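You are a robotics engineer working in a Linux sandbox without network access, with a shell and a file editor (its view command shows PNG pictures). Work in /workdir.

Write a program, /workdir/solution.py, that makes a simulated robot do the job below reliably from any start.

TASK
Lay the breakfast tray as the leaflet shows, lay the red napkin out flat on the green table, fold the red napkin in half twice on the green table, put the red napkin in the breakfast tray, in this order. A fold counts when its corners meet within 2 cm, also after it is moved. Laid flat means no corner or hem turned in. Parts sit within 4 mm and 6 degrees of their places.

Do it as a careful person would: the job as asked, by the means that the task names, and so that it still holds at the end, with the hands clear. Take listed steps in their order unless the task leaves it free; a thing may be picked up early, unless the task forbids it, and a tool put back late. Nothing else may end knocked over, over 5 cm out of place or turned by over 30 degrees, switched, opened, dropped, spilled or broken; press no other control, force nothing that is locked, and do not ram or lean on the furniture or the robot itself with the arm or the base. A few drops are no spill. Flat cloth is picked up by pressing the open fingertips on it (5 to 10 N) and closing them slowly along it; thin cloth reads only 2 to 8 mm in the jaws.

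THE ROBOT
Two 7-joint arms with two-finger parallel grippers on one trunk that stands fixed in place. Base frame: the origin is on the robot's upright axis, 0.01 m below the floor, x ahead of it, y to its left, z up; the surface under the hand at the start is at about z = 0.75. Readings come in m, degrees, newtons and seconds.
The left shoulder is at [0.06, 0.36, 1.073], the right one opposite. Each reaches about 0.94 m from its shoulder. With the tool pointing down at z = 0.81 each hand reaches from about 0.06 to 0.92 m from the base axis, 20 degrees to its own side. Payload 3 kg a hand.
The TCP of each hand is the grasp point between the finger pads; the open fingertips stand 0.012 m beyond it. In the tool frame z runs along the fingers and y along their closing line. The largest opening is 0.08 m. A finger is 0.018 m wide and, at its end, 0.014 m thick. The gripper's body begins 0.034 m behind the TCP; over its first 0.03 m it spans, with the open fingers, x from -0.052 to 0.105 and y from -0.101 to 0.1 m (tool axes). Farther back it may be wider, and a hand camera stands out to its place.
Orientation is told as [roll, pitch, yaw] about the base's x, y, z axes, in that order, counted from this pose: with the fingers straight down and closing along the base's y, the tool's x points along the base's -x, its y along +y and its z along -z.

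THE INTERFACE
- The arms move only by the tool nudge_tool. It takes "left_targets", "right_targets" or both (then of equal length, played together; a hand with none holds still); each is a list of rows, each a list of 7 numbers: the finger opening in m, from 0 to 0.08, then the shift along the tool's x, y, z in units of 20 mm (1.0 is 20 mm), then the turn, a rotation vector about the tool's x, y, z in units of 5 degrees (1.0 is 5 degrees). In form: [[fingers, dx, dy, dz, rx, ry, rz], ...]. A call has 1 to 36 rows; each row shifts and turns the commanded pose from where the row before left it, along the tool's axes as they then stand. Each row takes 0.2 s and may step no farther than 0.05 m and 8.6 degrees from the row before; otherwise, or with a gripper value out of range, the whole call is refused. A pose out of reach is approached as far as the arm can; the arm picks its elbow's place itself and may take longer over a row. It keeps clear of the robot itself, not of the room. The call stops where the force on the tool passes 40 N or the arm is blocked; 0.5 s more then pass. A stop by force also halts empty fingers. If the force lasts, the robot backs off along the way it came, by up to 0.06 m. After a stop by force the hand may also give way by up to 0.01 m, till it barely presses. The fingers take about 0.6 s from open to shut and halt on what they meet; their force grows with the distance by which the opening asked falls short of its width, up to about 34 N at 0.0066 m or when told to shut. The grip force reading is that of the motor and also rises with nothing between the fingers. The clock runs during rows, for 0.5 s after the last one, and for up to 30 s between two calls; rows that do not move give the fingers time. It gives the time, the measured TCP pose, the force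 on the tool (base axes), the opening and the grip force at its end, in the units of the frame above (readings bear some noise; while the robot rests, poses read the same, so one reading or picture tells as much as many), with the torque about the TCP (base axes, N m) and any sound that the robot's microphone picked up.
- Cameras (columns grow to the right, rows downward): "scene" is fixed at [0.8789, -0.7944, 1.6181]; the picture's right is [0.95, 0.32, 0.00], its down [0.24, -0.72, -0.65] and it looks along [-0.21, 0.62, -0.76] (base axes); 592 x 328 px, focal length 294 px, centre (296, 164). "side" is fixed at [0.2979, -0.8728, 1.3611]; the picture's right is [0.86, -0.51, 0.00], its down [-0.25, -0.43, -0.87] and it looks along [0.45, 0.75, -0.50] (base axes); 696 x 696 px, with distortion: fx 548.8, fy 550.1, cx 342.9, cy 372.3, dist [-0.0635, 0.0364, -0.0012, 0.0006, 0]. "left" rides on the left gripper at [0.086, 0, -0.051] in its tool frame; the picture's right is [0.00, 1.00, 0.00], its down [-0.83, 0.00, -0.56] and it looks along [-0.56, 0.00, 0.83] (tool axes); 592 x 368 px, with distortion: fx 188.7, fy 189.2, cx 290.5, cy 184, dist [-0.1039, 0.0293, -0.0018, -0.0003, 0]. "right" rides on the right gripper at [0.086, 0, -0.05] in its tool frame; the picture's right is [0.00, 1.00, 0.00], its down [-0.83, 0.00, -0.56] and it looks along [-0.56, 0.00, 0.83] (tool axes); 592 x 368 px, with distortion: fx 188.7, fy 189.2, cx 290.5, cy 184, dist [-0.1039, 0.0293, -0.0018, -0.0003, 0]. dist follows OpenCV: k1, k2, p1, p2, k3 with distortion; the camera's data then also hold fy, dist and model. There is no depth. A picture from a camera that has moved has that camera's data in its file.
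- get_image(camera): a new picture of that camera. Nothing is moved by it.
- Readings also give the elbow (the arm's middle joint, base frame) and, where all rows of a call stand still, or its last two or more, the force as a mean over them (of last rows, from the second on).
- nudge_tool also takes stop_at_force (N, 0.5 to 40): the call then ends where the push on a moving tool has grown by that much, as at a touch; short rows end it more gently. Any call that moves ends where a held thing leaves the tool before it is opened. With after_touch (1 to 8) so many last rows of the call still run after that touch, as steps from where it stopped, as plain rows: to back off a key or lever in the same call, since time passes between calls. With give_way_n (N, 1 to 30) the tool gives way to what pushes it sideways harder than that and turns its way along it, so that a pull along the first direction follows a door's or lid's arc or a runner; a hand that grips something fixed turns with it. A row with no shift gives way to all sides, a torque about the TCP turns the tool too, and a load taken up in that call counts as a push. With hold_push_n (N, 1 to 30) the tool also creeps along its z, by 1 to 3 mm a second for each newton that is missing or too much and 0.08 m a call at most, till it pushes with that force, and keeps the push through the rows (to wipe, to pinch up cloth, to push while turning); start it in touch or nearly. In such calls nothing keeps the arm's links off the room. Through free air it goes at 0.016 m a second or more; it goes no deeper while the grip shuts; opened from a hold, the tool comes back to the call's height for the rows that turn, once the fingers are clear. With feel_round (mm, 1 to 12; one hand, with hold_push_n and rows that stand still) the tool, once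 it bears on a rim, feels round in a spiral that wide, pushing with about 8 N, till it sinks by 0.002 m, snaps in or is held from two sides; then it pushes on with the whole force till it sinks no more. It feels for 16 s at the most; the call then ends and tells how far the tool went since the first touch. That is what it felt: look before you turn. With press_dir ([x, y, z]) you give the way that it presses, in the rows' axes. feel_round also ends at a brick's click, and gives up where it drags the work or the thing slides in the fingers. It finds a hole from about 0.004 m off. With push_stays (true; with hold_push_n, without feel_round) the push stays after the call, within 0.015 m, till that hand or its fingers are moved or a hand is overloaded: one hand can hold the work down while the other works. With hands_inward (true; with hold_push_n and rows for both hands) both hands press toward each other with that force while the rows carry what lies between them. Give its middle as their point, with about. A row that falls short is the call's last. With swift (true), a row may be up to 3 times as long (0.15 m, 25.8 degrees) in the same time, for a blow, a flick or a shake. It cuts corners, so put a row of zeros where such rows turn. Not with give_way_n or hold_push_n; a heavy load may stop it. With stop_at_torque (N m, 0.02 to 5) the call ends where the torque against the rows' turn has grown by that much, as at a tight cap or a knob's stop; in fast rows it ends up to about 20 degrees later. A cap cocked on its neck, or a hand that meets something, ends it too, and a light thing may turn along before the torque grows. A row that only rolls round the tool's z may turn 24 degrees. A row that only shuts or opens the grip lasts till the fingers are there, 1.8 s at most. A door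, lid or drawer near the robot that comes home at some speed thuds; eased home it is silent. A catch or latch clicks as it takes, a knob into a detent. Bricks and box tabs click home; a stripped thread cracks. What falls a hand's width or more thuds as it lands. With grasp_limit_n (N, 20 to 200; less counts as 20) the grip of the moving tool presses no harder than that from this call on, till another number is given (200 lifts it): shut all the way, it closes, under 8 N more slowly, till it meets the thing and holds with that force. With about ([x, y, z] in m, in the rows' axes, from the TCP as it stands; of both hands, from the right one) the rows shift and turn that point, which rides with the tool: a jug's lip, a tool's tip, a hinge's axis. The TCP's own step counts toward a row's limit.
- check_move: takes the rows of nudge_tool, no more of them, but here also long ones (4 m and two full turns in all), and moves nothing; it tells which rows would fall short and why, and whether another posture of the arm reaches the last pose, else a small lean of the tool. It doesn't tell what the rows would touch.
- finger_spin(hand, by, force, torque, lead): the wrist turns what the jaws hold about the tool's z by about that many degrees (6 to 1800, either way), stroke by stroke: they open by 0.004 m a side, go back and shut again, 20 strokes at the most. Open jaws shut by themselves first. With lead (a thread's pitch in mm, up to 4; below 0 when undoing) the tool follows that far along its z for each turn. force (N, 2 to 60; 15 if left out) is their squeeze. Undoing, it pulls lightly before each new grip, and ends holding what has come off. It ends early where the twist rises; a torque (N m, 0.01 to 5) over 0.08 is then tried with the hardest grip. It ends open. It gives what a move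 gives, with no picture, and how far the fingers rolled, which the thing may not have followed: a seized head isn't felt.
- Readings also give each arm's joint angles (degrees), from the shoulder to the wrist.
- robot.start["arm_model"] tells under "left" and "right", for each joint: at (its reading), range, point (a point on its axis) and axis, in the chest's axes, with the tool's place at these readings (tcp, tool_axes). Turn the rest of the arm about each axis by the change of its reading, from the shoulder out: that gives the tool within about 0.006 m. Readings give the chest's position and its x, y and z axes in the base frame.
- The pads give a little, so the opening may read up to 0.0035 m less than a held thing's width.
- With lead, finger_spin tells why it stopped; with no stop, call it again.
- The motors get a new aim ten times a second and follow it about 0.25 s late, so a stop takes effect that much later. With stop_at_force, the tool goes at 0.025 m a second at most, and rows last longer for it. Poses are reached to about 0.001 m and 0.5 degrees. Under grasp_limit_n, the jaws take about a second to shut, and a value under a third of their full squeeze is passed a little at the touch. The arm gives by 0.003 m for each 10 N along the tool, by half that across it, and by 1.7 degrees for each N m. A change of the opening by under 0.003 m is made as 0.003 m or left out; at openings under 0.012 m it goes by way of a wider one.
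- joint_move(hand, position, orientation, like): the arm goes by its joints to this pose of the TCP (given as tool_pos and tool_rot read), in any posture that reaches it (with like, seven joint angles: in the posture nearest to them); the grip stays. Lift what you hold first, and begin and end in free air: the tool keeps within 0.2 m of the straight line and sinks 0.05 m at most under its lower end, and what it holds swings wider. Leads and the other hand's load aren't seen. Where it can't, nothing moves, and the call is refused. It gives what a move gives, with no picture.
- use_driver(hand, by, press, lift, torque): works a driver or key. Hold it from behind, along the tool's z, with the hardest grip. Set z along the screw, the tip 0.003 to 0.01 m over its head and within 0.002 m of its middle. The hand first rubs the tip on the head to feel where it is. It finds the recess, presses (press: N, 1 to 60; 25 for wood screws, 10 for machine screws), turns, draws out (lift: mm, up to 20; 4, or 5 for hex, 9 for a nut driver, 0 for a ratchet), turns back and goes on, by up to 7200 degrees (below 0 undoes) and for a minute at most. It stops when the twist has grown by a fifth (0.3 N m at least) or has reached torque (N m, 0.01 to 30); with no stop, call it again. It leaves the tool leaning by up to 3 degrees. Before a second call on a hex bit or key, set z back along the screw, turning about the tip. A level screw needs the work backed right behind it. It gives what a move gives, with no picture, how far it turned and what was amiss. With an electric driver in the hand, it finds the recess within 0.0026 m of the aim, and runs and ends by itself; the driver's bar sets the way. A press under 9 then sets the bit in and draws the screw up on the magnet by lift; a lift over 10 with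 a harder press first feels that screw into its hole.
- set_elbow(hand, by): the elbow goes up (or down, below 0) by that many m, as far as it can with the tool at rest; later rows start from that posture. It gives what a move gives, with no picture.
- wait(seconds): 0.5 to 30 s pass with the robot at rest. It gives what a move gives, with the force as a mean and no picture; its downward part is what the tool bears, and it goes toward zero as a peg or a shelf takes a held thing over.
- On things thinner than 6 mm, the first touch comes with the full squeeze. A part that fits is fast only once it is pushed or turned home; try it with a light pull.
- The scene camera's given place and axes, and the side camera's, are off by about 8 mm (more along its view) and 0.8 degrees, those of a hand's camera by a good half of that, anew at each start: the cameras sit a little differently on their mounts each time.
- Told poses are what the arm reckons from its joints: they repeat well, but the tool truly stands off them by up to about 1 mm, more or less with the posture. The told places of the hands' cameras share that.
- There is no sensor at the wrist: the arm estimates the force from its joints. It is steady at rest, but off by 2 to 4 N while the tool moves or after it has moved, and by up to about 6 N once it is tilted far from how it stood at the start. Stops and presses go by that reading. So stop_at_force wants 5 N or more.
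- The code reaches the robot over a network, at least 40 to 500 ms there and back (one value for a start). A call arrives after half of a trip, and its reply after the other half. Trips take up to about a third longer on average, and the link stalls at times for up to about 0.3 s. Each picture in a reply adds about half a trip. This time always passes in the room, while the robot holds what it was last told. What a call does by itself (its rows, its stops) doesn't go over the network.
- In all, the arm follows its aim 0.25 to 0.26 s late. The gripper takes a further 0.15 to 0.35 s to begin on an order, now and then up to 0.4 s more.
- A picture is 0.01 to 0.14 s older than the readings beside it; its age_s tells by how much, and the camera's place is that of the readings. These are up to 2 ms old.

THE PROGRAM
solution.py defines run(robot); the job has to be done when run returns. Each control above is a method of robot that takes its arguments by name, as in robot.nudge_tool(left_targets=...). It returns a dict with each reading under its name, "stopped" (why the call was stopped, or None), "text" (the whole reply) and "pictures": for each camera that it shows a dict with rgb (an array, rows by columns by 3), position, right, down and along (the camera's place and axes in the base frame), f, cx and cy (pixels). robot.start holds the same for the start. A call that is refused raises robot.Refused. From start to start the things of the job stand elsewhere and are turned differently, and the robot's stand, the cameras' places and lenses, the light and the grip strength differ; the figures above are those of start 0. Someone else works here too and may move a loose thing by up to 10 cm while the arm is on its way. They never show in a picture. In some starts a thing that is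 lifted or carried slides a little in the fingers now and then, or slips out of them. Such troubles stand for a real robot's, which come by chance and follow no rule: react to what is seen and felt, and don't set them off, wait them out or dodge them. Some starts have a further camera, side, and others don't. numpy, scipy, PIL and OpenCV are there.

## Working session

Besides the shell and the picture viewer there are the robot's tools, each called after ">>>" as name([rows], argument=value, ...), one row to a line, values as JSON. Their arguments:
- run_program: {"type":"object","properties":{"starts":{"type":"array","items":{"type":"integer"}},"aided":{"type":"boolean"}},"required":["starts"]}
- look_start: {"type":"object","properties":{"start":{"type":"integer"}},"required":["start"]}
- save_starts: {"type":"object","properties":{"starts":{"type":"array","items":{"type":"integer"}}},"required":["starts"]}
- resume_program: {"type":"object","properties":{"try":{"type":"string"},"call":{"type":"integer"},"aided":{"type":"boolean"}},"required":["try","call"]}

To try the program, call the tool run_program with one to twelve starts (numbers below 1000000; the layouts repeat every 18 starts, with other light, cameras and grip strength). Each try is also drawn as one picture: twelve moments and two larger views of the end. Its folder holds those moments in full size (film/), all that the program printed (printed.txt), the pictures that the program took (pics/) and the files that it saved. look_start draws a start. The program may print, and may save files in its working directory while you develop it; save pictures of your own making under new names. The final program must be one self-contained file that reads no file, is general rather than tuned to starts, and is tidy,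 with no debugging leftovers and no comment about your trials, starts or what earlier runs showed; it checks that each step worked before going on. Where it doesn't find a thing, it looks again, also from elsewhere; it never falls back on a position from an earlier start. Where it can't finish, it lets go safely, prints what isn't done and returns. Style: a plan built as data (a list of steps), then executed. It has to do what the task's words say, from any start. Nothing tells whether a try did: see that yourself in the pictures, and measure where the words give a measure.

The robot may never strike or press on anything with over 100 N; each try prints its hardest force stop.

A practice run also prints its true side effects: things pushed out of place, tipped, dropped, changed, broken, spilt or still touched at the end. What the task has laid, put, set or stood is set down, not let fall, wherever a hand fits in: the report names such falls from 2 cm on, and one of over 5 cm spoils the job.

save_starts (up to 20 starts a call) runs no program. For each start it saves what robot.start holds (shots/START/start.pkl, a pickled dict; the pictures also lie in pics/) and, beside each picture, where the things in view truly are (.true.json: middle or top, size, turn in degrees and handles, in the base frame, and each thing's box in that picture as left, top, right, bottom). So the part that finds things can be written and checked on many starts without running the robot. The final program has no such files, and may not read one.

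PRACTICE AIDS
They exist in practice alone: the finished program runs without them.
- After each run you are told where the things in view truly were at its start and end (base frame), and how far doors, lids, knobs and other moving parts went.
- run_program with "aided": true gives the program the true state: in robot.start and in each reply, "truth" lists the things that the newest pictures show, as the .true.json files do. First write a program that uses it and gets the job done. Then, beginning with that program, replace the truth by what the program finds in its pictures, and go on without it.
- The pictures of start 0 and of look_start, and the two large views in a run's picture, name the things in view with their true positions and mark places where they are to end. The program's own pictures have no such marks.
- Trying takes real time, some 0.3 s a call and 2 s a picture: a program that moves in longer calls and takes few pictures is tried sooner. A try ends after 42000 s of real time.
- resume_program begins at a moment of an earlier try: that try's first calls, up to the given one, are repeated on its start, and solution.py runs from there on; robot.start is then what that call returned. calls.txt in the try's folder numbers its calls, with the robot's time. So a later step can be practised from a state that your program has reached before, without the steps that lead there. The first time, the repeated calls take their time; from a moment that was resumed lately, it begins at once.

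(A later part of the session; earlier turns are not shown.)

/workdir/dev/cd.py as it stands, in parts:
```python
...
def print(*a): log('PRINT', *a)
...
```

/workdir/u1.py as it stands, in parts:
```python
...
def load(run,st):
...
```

```bash
cd /workdir && python3 -c "
import pickle,numpy as np
t=pickle.load(open('tables.pkl','rb'))
for k in sorted(t,key=lambda k:(k%18,k)):
    T,h,tr,name=t[k]
    n=T[:2,0]; p=T[:2,3]-h[0]*n
    x=(p@n)/n[0]
    print(k%18,k,'edge@y0 %.3f top %.3f yaw %.0f'%(x,T[2,3],np.degrees(np.arctan2(n[1],n[0]))), 'ymid %.2f'%T[1,3])
" | awk '{printf "%s | ", $0; if (NR%3==0) print ""}'; echo; cut -c1-170 runs/146_start100/printed.txt | tail -50
```

```text
0 0 edge@y0 0.415 top 0.749 yaw 1 ymid 0.03 | 0 36 edge@y0 0.416 top 0.739 yaw 1 ymid 0.03 | 0 54 edge@y0 0.415 top 0.747 yaw 1 ymid 0.03 | 
1 1 edge@y0 0.267 top 0.742 yaw 12 ymid -0.17 | 1 19 edge@y0 0.268 top 0.739 yaw 12 ymid -0.17 | 1 37 edge@y0 0.270 top 0.735 yaw 11 ymid -0.17 | 
1 55 edge@y0 0.271 top 0.742 yaw 11 ymid -0.17 | 2 2 edge@y0 0.379 top 0.739 yaw 10 ymid 0.05 | 2 20 edge@y0 0.280 top 0.749 yaw 10 ymid -0.01 | 
2 38 edge@y0 0.279 top 0.749 yaw 10 ymid -0.01 | 2 56 edge@y0 0.379 top 0.731 yaw 10 ymid 0.05 | 3 3 edge@y0 0.245 top 0.744 yaw 3 ymid -0.07 | 
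3 39 edge@y0 0.345 top 0.743 yaw 3 ymid -0.16 | 3 57 edge@y0 0.346 top 0.742 yaw 3 ymid -0.16 | 4 4 edge@y0 0.393 top 0.732 yaw -6 ymid -0.03 | 
4 40 edge@y0 0.395 top 0.734 yaw -6 ymid -0.03 | 4 58 edge@y0 0.393 top 0.730 yaw -6 ymid -0.03 | 5 5 edge@y0 0.339 top 0.747 yaw -12 ymid -0.15 | 
5 41 edge@y0 0.338 top 0.738 yaw -11 ymid -0.15 | 5 59 edge@y0 0.337 top 0.732 yaw -11 ymid -0.15 | 6 6 edge@y0 0.373 top 0.737 yaw -10 ymid -0.14 | 
6 42 edge@y0 0.373 top 0.747 yaw -10 ymid -0.14 | 6 60 edge@y0 0.374 top 0.734 yaw -10 ymid -0.14 | 7 7 edge@y0 0.302 top 0.749 yaw 2 ymid -0.13 | 
7 43 edge@y0 0.303 top 0.731 yaw 2 ymid -0.13 | 7 61 edge@y0 0.303 top 0.743 yaw 2 ymid -0.13 | 8 8 edge@y0 0.307 top 0.744 yaw -5 ymid -0.12 | 
8 44 edge@y0 0.306 top 0.739 yaw -5 ymid -0.12 | 8 62 edge@y0 0.306 top 0.737 yaw -5 ymid -0.12 | 9 9 edge@y0 0.293 top 0.732 yaw 4 ymid -0.06 | 
9 27 edge@y0 0.292 top 0.747 yaw 4 ymid -0.06 | 9 45 edge@y0 0.293 top 0.747 yaw 4 ymid -0.06 | 9 63 edge@y0 0.294 top 0.748 yaw 4 ymid -0.06 | 
10 10 edge@y0 0.215 top 0.738 yaw -2 ymid -0.14 | 10 28 edge@y0 0.215 top 0.732 yaw -2 ymid -0.34 | 10 46 edge@y0 0.216 top 0.738 yaw -2 ymid -0.14 | 
10 64 edge@y0 0.466 top 0.736 yaw -2 ymid -0.10 | 11 11 edge@y0 0.365 top 0.745 yaw 6 ymid -0.09 | 11 47 edge@y0 0.266 top 0.733 yaw 6 ymid 0.00 | 
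11 65 edge@y0 0.266 top 0.735 yaw 6 ymid 0.00 | 12 12 edge@y0 0.259 top 0.736 yaw 4 ymid -0.05 | 12 48 edge@y0 0.259 top 0.734 yaw 4 ymid -0.04 | 
12 66 edge@y0 0.262 top 0.736 yaw 3 ymid -0.05 | 13 13 edge@y0 0.376 top 0.743 yaw 4 ymid 0.07 | 13 31 edge@y0 0.377 top 0.749 yaw 4 ymid 0.07 | 
13 49 edge@y0 0.375 top 0.743 yaw 4 ymid 0.07 | 13 67 edge@y0 0.376 top 0.730 yaw 4 ymid 0.07 | 14 14 edge@y0 0.425 top 0.734 yaw 2 ymid -0.07 | 
14 32 edge@y0 0.425 top 0.745 yaw 2 ymid -0.07 | 14 50 edge@y0 0.425 top 0.744 yaw 2 ymid -0.07 | 14 68 edge@y0 0.424 top 0.741 yaw 1 ymid -0.07 | 
15 51 edge@y0 0.422 top 0.731 yaw -6 ymid -0.10 | 15 69 edge@y0 0.272 top 0.748 yaw -6 ymid -0.09 | 15 87 edge@y0 0.272 top 0.747 yaw -6 ymid -0.09 | 
16 16 edge@y0 0.277 top 0.742 yaw -5 ymid -0.27 | 16 34 edge@y0 0.278 top 0.736 yaw -5 ymid -0.27 | 16 70 edge@y0 0.277 top 0.730 yaw -5 ymid -0.27 | 
16 88 edge@y0 0.279 top 0.733 yaw -5 ymid -0.26 | 17 17 edge@y0 0.413 top 0.746 yaw 8 ymid 0.07 | 17 35 edge@y0 0.413 top 0.737 yaw 8 ymid 0.07 | 
17 53 edge@y0 0.411 top 0.748 yaw 8 ymid 0.07 | 17 71 edge@y0 0.412 top 0.749 yaw 8 ymid 0.07 | 
```

```bash
cd /workdir && for r in 142_start100 145_start118 146_start100; do echo == $r; ls runs/$r | head; wc -l runs/$r/printed.txt runs/$r/calls.txt; cut -c1-170 runs/$r/printed.txt | tail -25; done; ls runs | grep -E '^14[56]_'
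```

```text
== 142_start100
calls.txt
data.pkl
film
film.png
log.txt
pics
printed.txt
shot_0345.png
shot_0346.png
shot_0350.png
    0 runs/142_start100/printed.txt
 1179 runs/142_start100/calls.txt
 1179 total
== 145_start118
calls.txt
data.pkl
film
film.png
log.txt
pics
printed.txt
solution.py
  6 runs/145_start118/printed.txt
 23 runs/145_start118/calls.txt
 29 total
^^^^^^^^^^^^^^^^^^^
  File "solution.py", line 1119, in holds
    best[grasp] = Hold(cost, p)
                  ~~~~^^^^^^^^^
TypeError: Hold.__new__() missing 1 required positional argument: 'reads'

== 146_start100
calls.txt
data.pkl
film
film.png
log.txt
pics
printed.txt
solution.py
top_0226.png
top_0229.png
    0 runs/146_start100/printed.txt
  715 runs/146_start100/calls.txt
  715 total
145_start110
145_start112
145_start114
145_start115
145_start117
145_start118
145_start120
145_start122
145_start123
145_start125
146_start100
146_start110
146_start112
146_start114
146_start115
146_start117
146_start120
146_start122
146_start123
146_start125
```

```bash
cd /workdir && for r in 142_start100 146_start100; do echo == $r; wc -l runs/$r/log.txt; grep -v -E 'SHOT|LOOK' runs/$r/log.txt | cut -c1-150 | tail -45; done
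```

```text
== 142_start100
414 runs/142_start100/log.txt
[1093 2210s] sheet [372 369 349 360] 13 ([[-374, 319, -3], [-369, -45, -12], [-9, -41, 0], [-7, 318, 7]], 0.96, 8)
[1093 2210s] bring_to_edge ('T1', [[[-18, 167], [-18, -165]], [[348, 179], [343, -181]]], [[-22, 184, -3], [-16, -180, -12], [344, -176, 0], [345, 183
[1093 2210s] plan_flips ('T1 lean', [21, 21])
[1095 2215s]   ! swing refused right [-45, 50, 85, 150, -95, 65]
[1097 2220s]   ! nudge_tool ["right hand out of reach, approached as far as the arm can: row 6 (row 6: the arm would meet the robot's body; short by 0
[1098 2221s]   ! nudge_tool ["right hand out of reach, approached as far as the arm can: row 1 (row 1: the arm would meet the robot's body; short by 0
[1102 2224s] T2 4 r29 [[-10, 183, 18], [-17, -180, -12], [344, -176, 0], [345, 183, 7]] [79.8, 79.8] 
[1107 2233s] T2 7 r26 [[2, 181, 34], [-18, -180, -12], [344, -176, 0], [345, 183, 7]] [1.8, 0.0] ([[18, 0, 8], [6, -38, -23]], [[-69, -15, 132, 167, -
[1107 2233s] SETBACK in fold_napkin the fingers did not catch the hem neatly
[1107 2233s] PRINT fold the napkin in half: the fingers did not catch the hem neatly
[1111 2240s]   ! nudge_tool ['left hand out of reach, approached as far as the arm can: row 6 (row 6: the arm would meet the other arm; short by 0.012
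[1111 2240s] bring_to_edge > None
[1112 2241s]   ! nudge_tool ['left hand out of reach, approached as far as the arm can: row 1 (row 1: the arm would meet the other arm; short by 0.013
[1112 2241s] SETBACK in bring_to_edge stopped in row 1 (left hand): the arm was blocked (arm near the other arm); the commanded pose is now the measur
[1112 2241s] PRINT fold the napkin in half: stopped in row 1 (left hand): the arm was blocked (arm near the other arm); the commanded pose is now the 
[1114 2244s]   ! nudge_tool ['stopped in row 1 (left hand): the arm was blocked (arm near the other arm); the commanded pose is now the measured one']
[1119 2263s] bring_to_edge > None
[1125 2269s] sheet [365 372 348 362] 7 ([[-373, 319, -3], [-371, -45, -12], [-9, -41, 0], [-7, 318, 7]], 0.96, 8)
[1128 2274s] sheet [372 370 350 360] 13 ([[-373, 319, -3], [-371, -45, -12], [-9, -41, 0], [-7, 318, 7]], 0.96, 8)
[1137 2302s] slide_on_table ('T0', True, 1, [[34, 183, 5], [37, -185, 1], [400, -174, 0], [399, 181, 7]], [368, 511, 365, 363, 515, 355])
[1140 2304s] sheet [367 371 361 358] 5 ([[-318, 318, 5], [-315, -50, 1], [47, -39, 0], [47, 316, 7]], 0.97, 10)
[1148 2323s] slide_on_table ('T0', True, 0, [[-22, 185, -2], [-18, -180, -12], [342, -177, 0], [345, 182, 7]], [365, 514, 367, 360, 513, 359])
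[1151 2325s] sheet [373 369 351 360] 13 ([[-374, 320, -2], [-371, -45, -12], [-10, -42, 0], [-7, 317, 7]], 0.95, 8)
[1151 2325s] bring_to_edge ('T1', [[[-18, 168], [-19, -164]], [[348, 178], [342, -183]]], [[-22, 185, -2], [-18, -180, -12], [342, -177, 0], [345, 182
[1151 2325s] plan_flips ('T1 lean', [21, 21])
[1156 2336s]   ! nudge_tool ["right hand out of reach, approached as far as the arm can: row 6 (row 6: the arm would meet the robot's body; short by 0
[1157 2337s]   ! nudge_tool ["right hand out of reach, approached as far as the arm can: row 1 (row 1: the arm would meet the robot's body; short by 0
[1161 2341s] T2 4 r29 [[-15, 183, 19], [-18, -180, -12], [342, -177, 0], [345, 182, 7]] [79.8, 80.0] 
[1166 2349s] T2 7 r26 [[3, 180, 33], [-19, -179, -13], [342, -177, 0], [345, 182, 7]] [1.8, 0.0] ([[16, 0, 8], [6, -39, -24]], [[-69, -15, 131, 167, -
[1166 2349s] SETBACK in fold_napkin the fingers did not catch the hem neatly
[1166 2349s] PRINT fold the napkin in half: the fingers did not catch the hem neatly
[1170 2357s]   ! nudge_tool ['stopped in row 6 (left hand): the arm was blocked (arm near the other arm); the commanded pose is now the measured one']
[1170 2357s] bring_to_edge > None
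[1171 2359s]   ! nudge_tool ['left hand out of reach, approached as far as the arm can: row 1 (row 1: the arm would meet the other arm; short by 0.022
[1171 2359s] SETBACK in bring_to_edge the arm fell short
[1171 2359s] PRINT fold the napkin in half: the arm fell short
[1173 2361s]   ! nudge_tool ['stopped in row 1 (left hand): the arm was blocked (arm near the other arm); the commanded pose is now the measured one']
[1179 2384s] PRINT not done: fold the napkin in half
[1179 2384s] PRINT not done: check the first fold
[1179 2384s] PRINT not done: fold the napkin in half again
[1179 2384s] PRINT not done: check the second fold
[1179 2384s] PRINT not done: comb the napkin's corners out
[1179 2384s] PRINT not done: check the folded napkin
[1179 2384s] PRINT not done: put the napkin in the tray
[1179 2384s] END real 2863
== 146_start100
189 runs/146_start100/log.txt
[598 1305s] sheet [351 361 357 364] 9 ([[-375, 317, 1], [-370, -44, -3], [-2, -45, 2], [-12, 317, 10]], 0.97, 12)
[598 1305s] bring_to_edge ('T1', [[[-22, 156], [-21, -158]], [[347, 178], [350, -186]]], [[-23, 182, 1], [-18, -179, -3], [350, -180, 2], [340, 182, 1
[598 1305s] plan_flips ('T1 lean', [19, 20], (0.021, 0.0, 0.0029))
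[603 1320s]   ! nudge_tool ["right hand out of reach, approached as far as the arm can: row 6 (row 6: the arm would meet the robot's body; short by 0.
[604 1321s]   ! nudge_tool ["right hand out of reach, approached as far as the arm can: row 1 (row 1: the arm would meet the robot's body; short by 0.
[606 1325s] T2 4 r30 [[-18, 183, 8], [-8, -180, 12], [350, -180, 2], [340, 182, 10]] [80.0, 80.0] 
[609 1333s] T2 7 r26 [[2, 181, 34], [2, -152, 0], [350, -180, 2], [340, 182, 10]] [1.8, 1.6] ([[28, 0, 5], [-12, -15, -14]], [[31, 12, 26, 164, -79, 3
[612 1338s] sheet [193 173 183 103] 63 ([[-91, 318, 104], [-98, -21, 71], [-1, -44, 2], [-12, 317, 10]], 0.51, 104)
[613 1341s] T3 [[327, 184, 25], [315, -155, 4], [361, -167, 5], [342, 181, 11]] [1.6, 1.6] [[347, 178], [352, -184]] [[27, -1, 4], [-12, -18, -3]] [[1
[615 1345s] fold_napkin ('T4', [[346, 187, 8], [336, -162, 21], [364, -173, 2], [344, 184, 7]], [349, 360, 4, 36, 346, 357])
[618 1348s] sheet [183 377 185 365] 3 ([[-6, 322, 8], [-16, -27, 21], [12, -38, 2], [-8, 319, 7]], 0.51, 21)
[618 1348s] T5 CHECK 1 True [183 377 185 365] 3 [3 3 4 7] [[346, 185], [163, 178], [179, -199], [363, -180]] [349, 360, 4, 36, 346, 357]
[618 1348s] bring_to_edge > None
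[621 1352s] sheet [184 377 185 365] 3 ([[-6, 322, 8], [-16, -27, 21], [12, -38, 2], [-8, 319, 7]], 0.51, 21)
[630 1381s] slide_on_table ('T0', True, 48, [[178, 189, 8], [430, -54, 21], [457, -41, 2], [179, 186, 7]], [350, 362, 3, 36, 347, 359])
[633 1384s] sheet [370 183 376 185] 3 ([[-174, 324, 8], [78, 81, 21], [106, 94, 2], [-173, 321, 7]], 0.51, 21)
[642 1405s] slide_on_table ('T0', True, 39, [[41, 97, 8], [389, 63, 21], [403, 89, 3], [44, 95, 7]], [349, 361, 4, 35, 346, 358])
[645 1408s] sheet [370 183 378 183] 5 ([[-310, 232, 8], [37, 198, 21], [51, 224, 3], [-307, 230, 7]], 0.51, 21)
[654 1428s] slide_on_table ('T0', True, 3, [[-23, 93, 1], [326, 76, 21], [339, 103, 3], [-20, 92, 0]], [351, 363, 4, 35, 348, 360])
[657 1431s] sheet [353 183 365 183] 4 ([[-375, 228, 1], [-26, 211, 21], [-12, 238, 3], [-372, 227, 0]], 0.5, 21)
[657 1431s] bring_to_edge ('T1', [[[-23, 70], [-21, -71]], [[348, 101], [359, -81]]], [[-23, 93, 1], [326, 76, 21], [339, 103, 3], [-20, 92, 0]], [351
[657 1431s] plan_flips ('T1 lean', [1, 1], (0.021, 0.0, 0.0029))
[662 1447s]   ! nudge_tool ["right hand out of reach, approached as far as the arm can: row 6 (row 6: the arm would meet the robot's body; short by 0.
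[663 1448s]   ! nudge_tool ["left hand out of reach, approached as far as the arm can: row 1 (row 1: the arm would meet the robot's body; short by 0.0
[665 1452s] T2 4 r34 [[-14, 92, 23], [326, 76, 21], [339, 103, 3], [-9, 88, 22]] [80.0, 80.0] 
[668 1460s] T2 7 r24 [[-2, 82, 44], [321, 72, 21], [335, 99, 3], [1, 77, 35]] [2.3, 2.3] ([[8, -1, 15], [-148, -2, 17]], [[27, 16, 32, 158, -101, 30, 
[671 1465s] sheet [186 187 192 185] 5 ([[-95, 227, 116], [-31, 207, 21], [-16, 234, 3], [-96, 222, 106]], 0.26, 116)
[672 1468s] T3 [[323, 94, 37], [331, 71, 1], [340, 97, 0], [322, 89, 28]] [2.3, 2.5] [[348, 101], [351, -86]] [[8, 0, 15], [-139, 6, -9]] [[15, 35, 14
[674 1473s] fold_napkin ('T4', [[370, 96, 5], [334, 73, 5], [343, 99, 1], [366, 85, 6]], [42, 27, 12, 27, 34, 27])
[677 1476s] sheet [190 188 192 182] 7 ([[17, 231, 9], [-18, 208, 5], [-9, 235, 1], [13, 221, 8]], 0.26, 21)
[677 1476s] T5 CHECK 2 True [190 188 192 182] 7 [9 8 5 9] [[368, 97], [179, 89], [191, -99], [382, -84]] [42, 27, 11, 28, 33, 27]
[680 1479s] sheet [191 188 192 183] 7 ([[17, 231, 9], [-18, 208, 5], [-9, 235, 1], [13, 221, 8]], 0.26, 21)
[680 1479s] packet_frame ('PACKET', [42, 27, 11, 28, 33, 27])
[689 1511s] slide_packet ('T6', [[-132, 6, 10], [-91, -6, 5], [-116, -16, 1], [-121, 10, 9]], [42, 29, 11, 27, 33, 27])
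[692 1519s] sheet [191 192 194 185] 3 ([[-184, 102, 10], [-196, 61, 5], [-206, 86, 1], [-180, 91, 9]], 0.26, 21)
[700 1543s] PINCH r gap 0.08 2.3 [-192, -146] yaw 89 lean 0 sw 2
[703 1559s] draw_over_rim ('T7', [[-132, 8, 44], [-101, -4, 19], [-126, -15, 32], [-124, 10, 38]], [41, 26, 10, 30, 33, 26])
[705 1562s] sheet [199 186 185 197] 8 ([[-181, -182, 44], [-193, -213, 19], [-204, -188, 32], [-179, -190, 38]], 0.26, 44)
[705 1562s] packet_frame ('PACKET', [41, 26, 10, 30, 33, 26])
[712 1578s] slide_packet ('T6', [[-127, 4, 22], [-90, -6, 11], [-117, -16, 10], [-119, 6, 20]], [40, 25, 9, 29, 32, 24])
[714 1581s] sheet [190 193 187 189] 3 ([[-266, -232, 22], [-247, -265, 11], [-273, -253, 10], [-258, -237, 20]], 0.26, 30)
[714 1581s] packet_frame ('PACKET', [40, 25, 9, 29, 32, 24])
[714 1581s] T5 CHECK 2 True [193 187 189 190] 3 [3 3 1 4] [[80, -366], [82, -559], [269, -552], [269, -363]] [40, 25, 9, 29, 32, 24]
[714 1581s] put_napkin_in_tray ('T9 DONE', [40, 25, 9, 29, 32, 24], [[-121, 92, 22], [-102, 59, 11], [-129, 71, 10], [-114, 88, 20]], 262)
[715 1585s] END real 2034
```

```bash
cd /workdir; cat u5.py | head -60
```

```text
import pickle,numpy as np,collections
C=collections.Counter(); pick=collections.defaultdict(list); T=collections.Counter()
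for st in range(144,154):
    E=pickle.load(open(f'u/155_{st}.pkl','rb'))[-1]
    for i,(e,n) in enumerate(zip(E,E[1:])):
        if e['kind']!='look': continue
        dt=n['call'][1]-e['call'][1]; _,sd,_,stray,bl=e['q']; sp=(sd[:2]+sd[2:])/2
        lift=dt>36 and n['kind']=='look'
        T[('open' if e['open']>.85 else 'heap','lift' if lift else n['kind'])]+=dt; T[('n','open' if e['open']>.85 else 'heap','lift' if lift else n['kind'])]+=1
        if e['open']>.85 and lift:
            full=sp.mean()>.362 and sp.min()>.358
            k='flat' if e['flat'][0] else ('full ' if full else 'small ')+('b<10' if bl.max()<.0095 else 'b<16' if bl.max()<.016 else 'b<25' if bl.max()<.025 else 'big')
            C[k]+=1; pick[k].append(f'{st}:{i}')
print(C); print({k:round(v) for k,v in T.items()})
for k,v in pick.items(): open('/tmp/'+k.replace(' ','_').replace('<','')+'.txt','w').write(' '.join(v))
```

```bash
cd /workdir && python3 -m py_compile solution.py && echo compiles; for s in 144 145 146 147 148 149 150 151 152 153; do cmp -s solution.py runs/155_start$s/solution.py && echo -n "$s:same "; done; echo
echo "-- file access / truth / leftovers:"; grep -n -i -E 'open\(|pickle|imwrite|imread|np\.(save|load)|truth|debug|TODO|\brun [0-9]|start [0-9]|trial' solution.py
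echo "-- prints:"; grep -n 'print(' solution.py
echo "-- what the ten tries printed:"; for s in 144 145 146 147 148 149 150 151 152 153; do echo "[$s] $(tail -1 runs/155_start$s/calls.txt | cut -c1-40)"; sort runs/155_start$s/printed.txt | cut -c1-150 | uniq -c; done
```

```text
compiles
144:same 145:same 146:same 147:same 148:same 149:same 150:same 151:same 152:same 153:same 
-- file access / truth / leftovers:
-- prints:
2466:            print(f"{step.name}: {trouble}")
2475:        print("not done:", step.name)
-- what the ten tries printed:
[144] 544 1311.6 s nudge_tool
      1 lay the napkin out flat: the fingers did not catch the napkin
[145] 2621 6003.2 s nudge_tool
      1 check the first fold: the fold is askew
      1 check the second fold: the fold is askew
     10 lay the napkin out flat: the fingers did not catch the napkin
      2 lay the napkin out flat: the napkin does not lie flat
[146] 2002 4154.4 s nudge_tool
      1 check the first fold: the corners do not meet
     12 lay the napkin out flat: the fingers did not catch the napkin
      1 lay the napkin out flat: the napkin does not lie flat
[147] 1370 3069.9 s nudge_tool
      2 lay the napkin out flat: the fingers did not catch the napkin
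      1 lay the napkin out flat: the napkin does not lie flat
      1 put the napkin in the tray: the fold is askew
[148] 971 1940.7 s nudge_tool
      1 lay the napkin out flat: stopped in row 15 (left hand): the held thing left the tool; the commanded pose is now the measured one
      1 put the napkin in the tray: the corners do not meet
      1 stand the egg cup in the tray: stopped in row 6 (left hand): the held thing left the tool; the commanded pose is now the measured one
      1 stand the salt shaker in the tray: the arm fell short
[149] 5480 12071.0 s nudge_tool
      2 check the first fold: the corners do not meet
      1 check the first fold: the fold is askew
      1 check the second fold: the corners do not meet
      9 fold the napkin in half: the napkin has lost its shape
      1 lay the napkin out flat: stopped in row 4 (left hand): the held thing left the tool; the commanded pose is now the measured one
      9 lay the napkin out flat: the fingers did not catch the napkin
      3 lay the napkin out flat: the napkin does not lie flat
      2 put the napkin in the tray: the fold is askew
[150] 460 937.1 s nudge_tool
[151] 1396 3432.5 s nudge_tool
      1 lay the napkin out flat: stopped in row 14 (left hand): the held thing left the tool; the commanded pose is now the measured one
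      1 lay the napkin out flat: the fingers did not catch the napkin
      2 lay the napkin out flat: the napkin does not lie flat
[152] 4103 9529.0 s nudge_tool
      1 check the first fold: the fold is askew
      1 check the second fold: the fold is askew
      1 fold the napkin in half: the fingers did not catch the hem neatly
      8 lay the napkin out flat: the fingers did not catch the napkin
      6 lay the napkin out flat: the napkin does not lie flat
      1 put the napkin in the tray: the corners do not meet
      1 put the napkin in the tray: the fold is askew
      1 stand the juice glass in the tray: the juice glass is no longer where it was
[153] 663 1418.7 s nudge_tool
      1 lay the napkin out flat: the fingers did not catch the napkin
      1 stand the egg cup in the tray: the egg cup is no longer where it was
```

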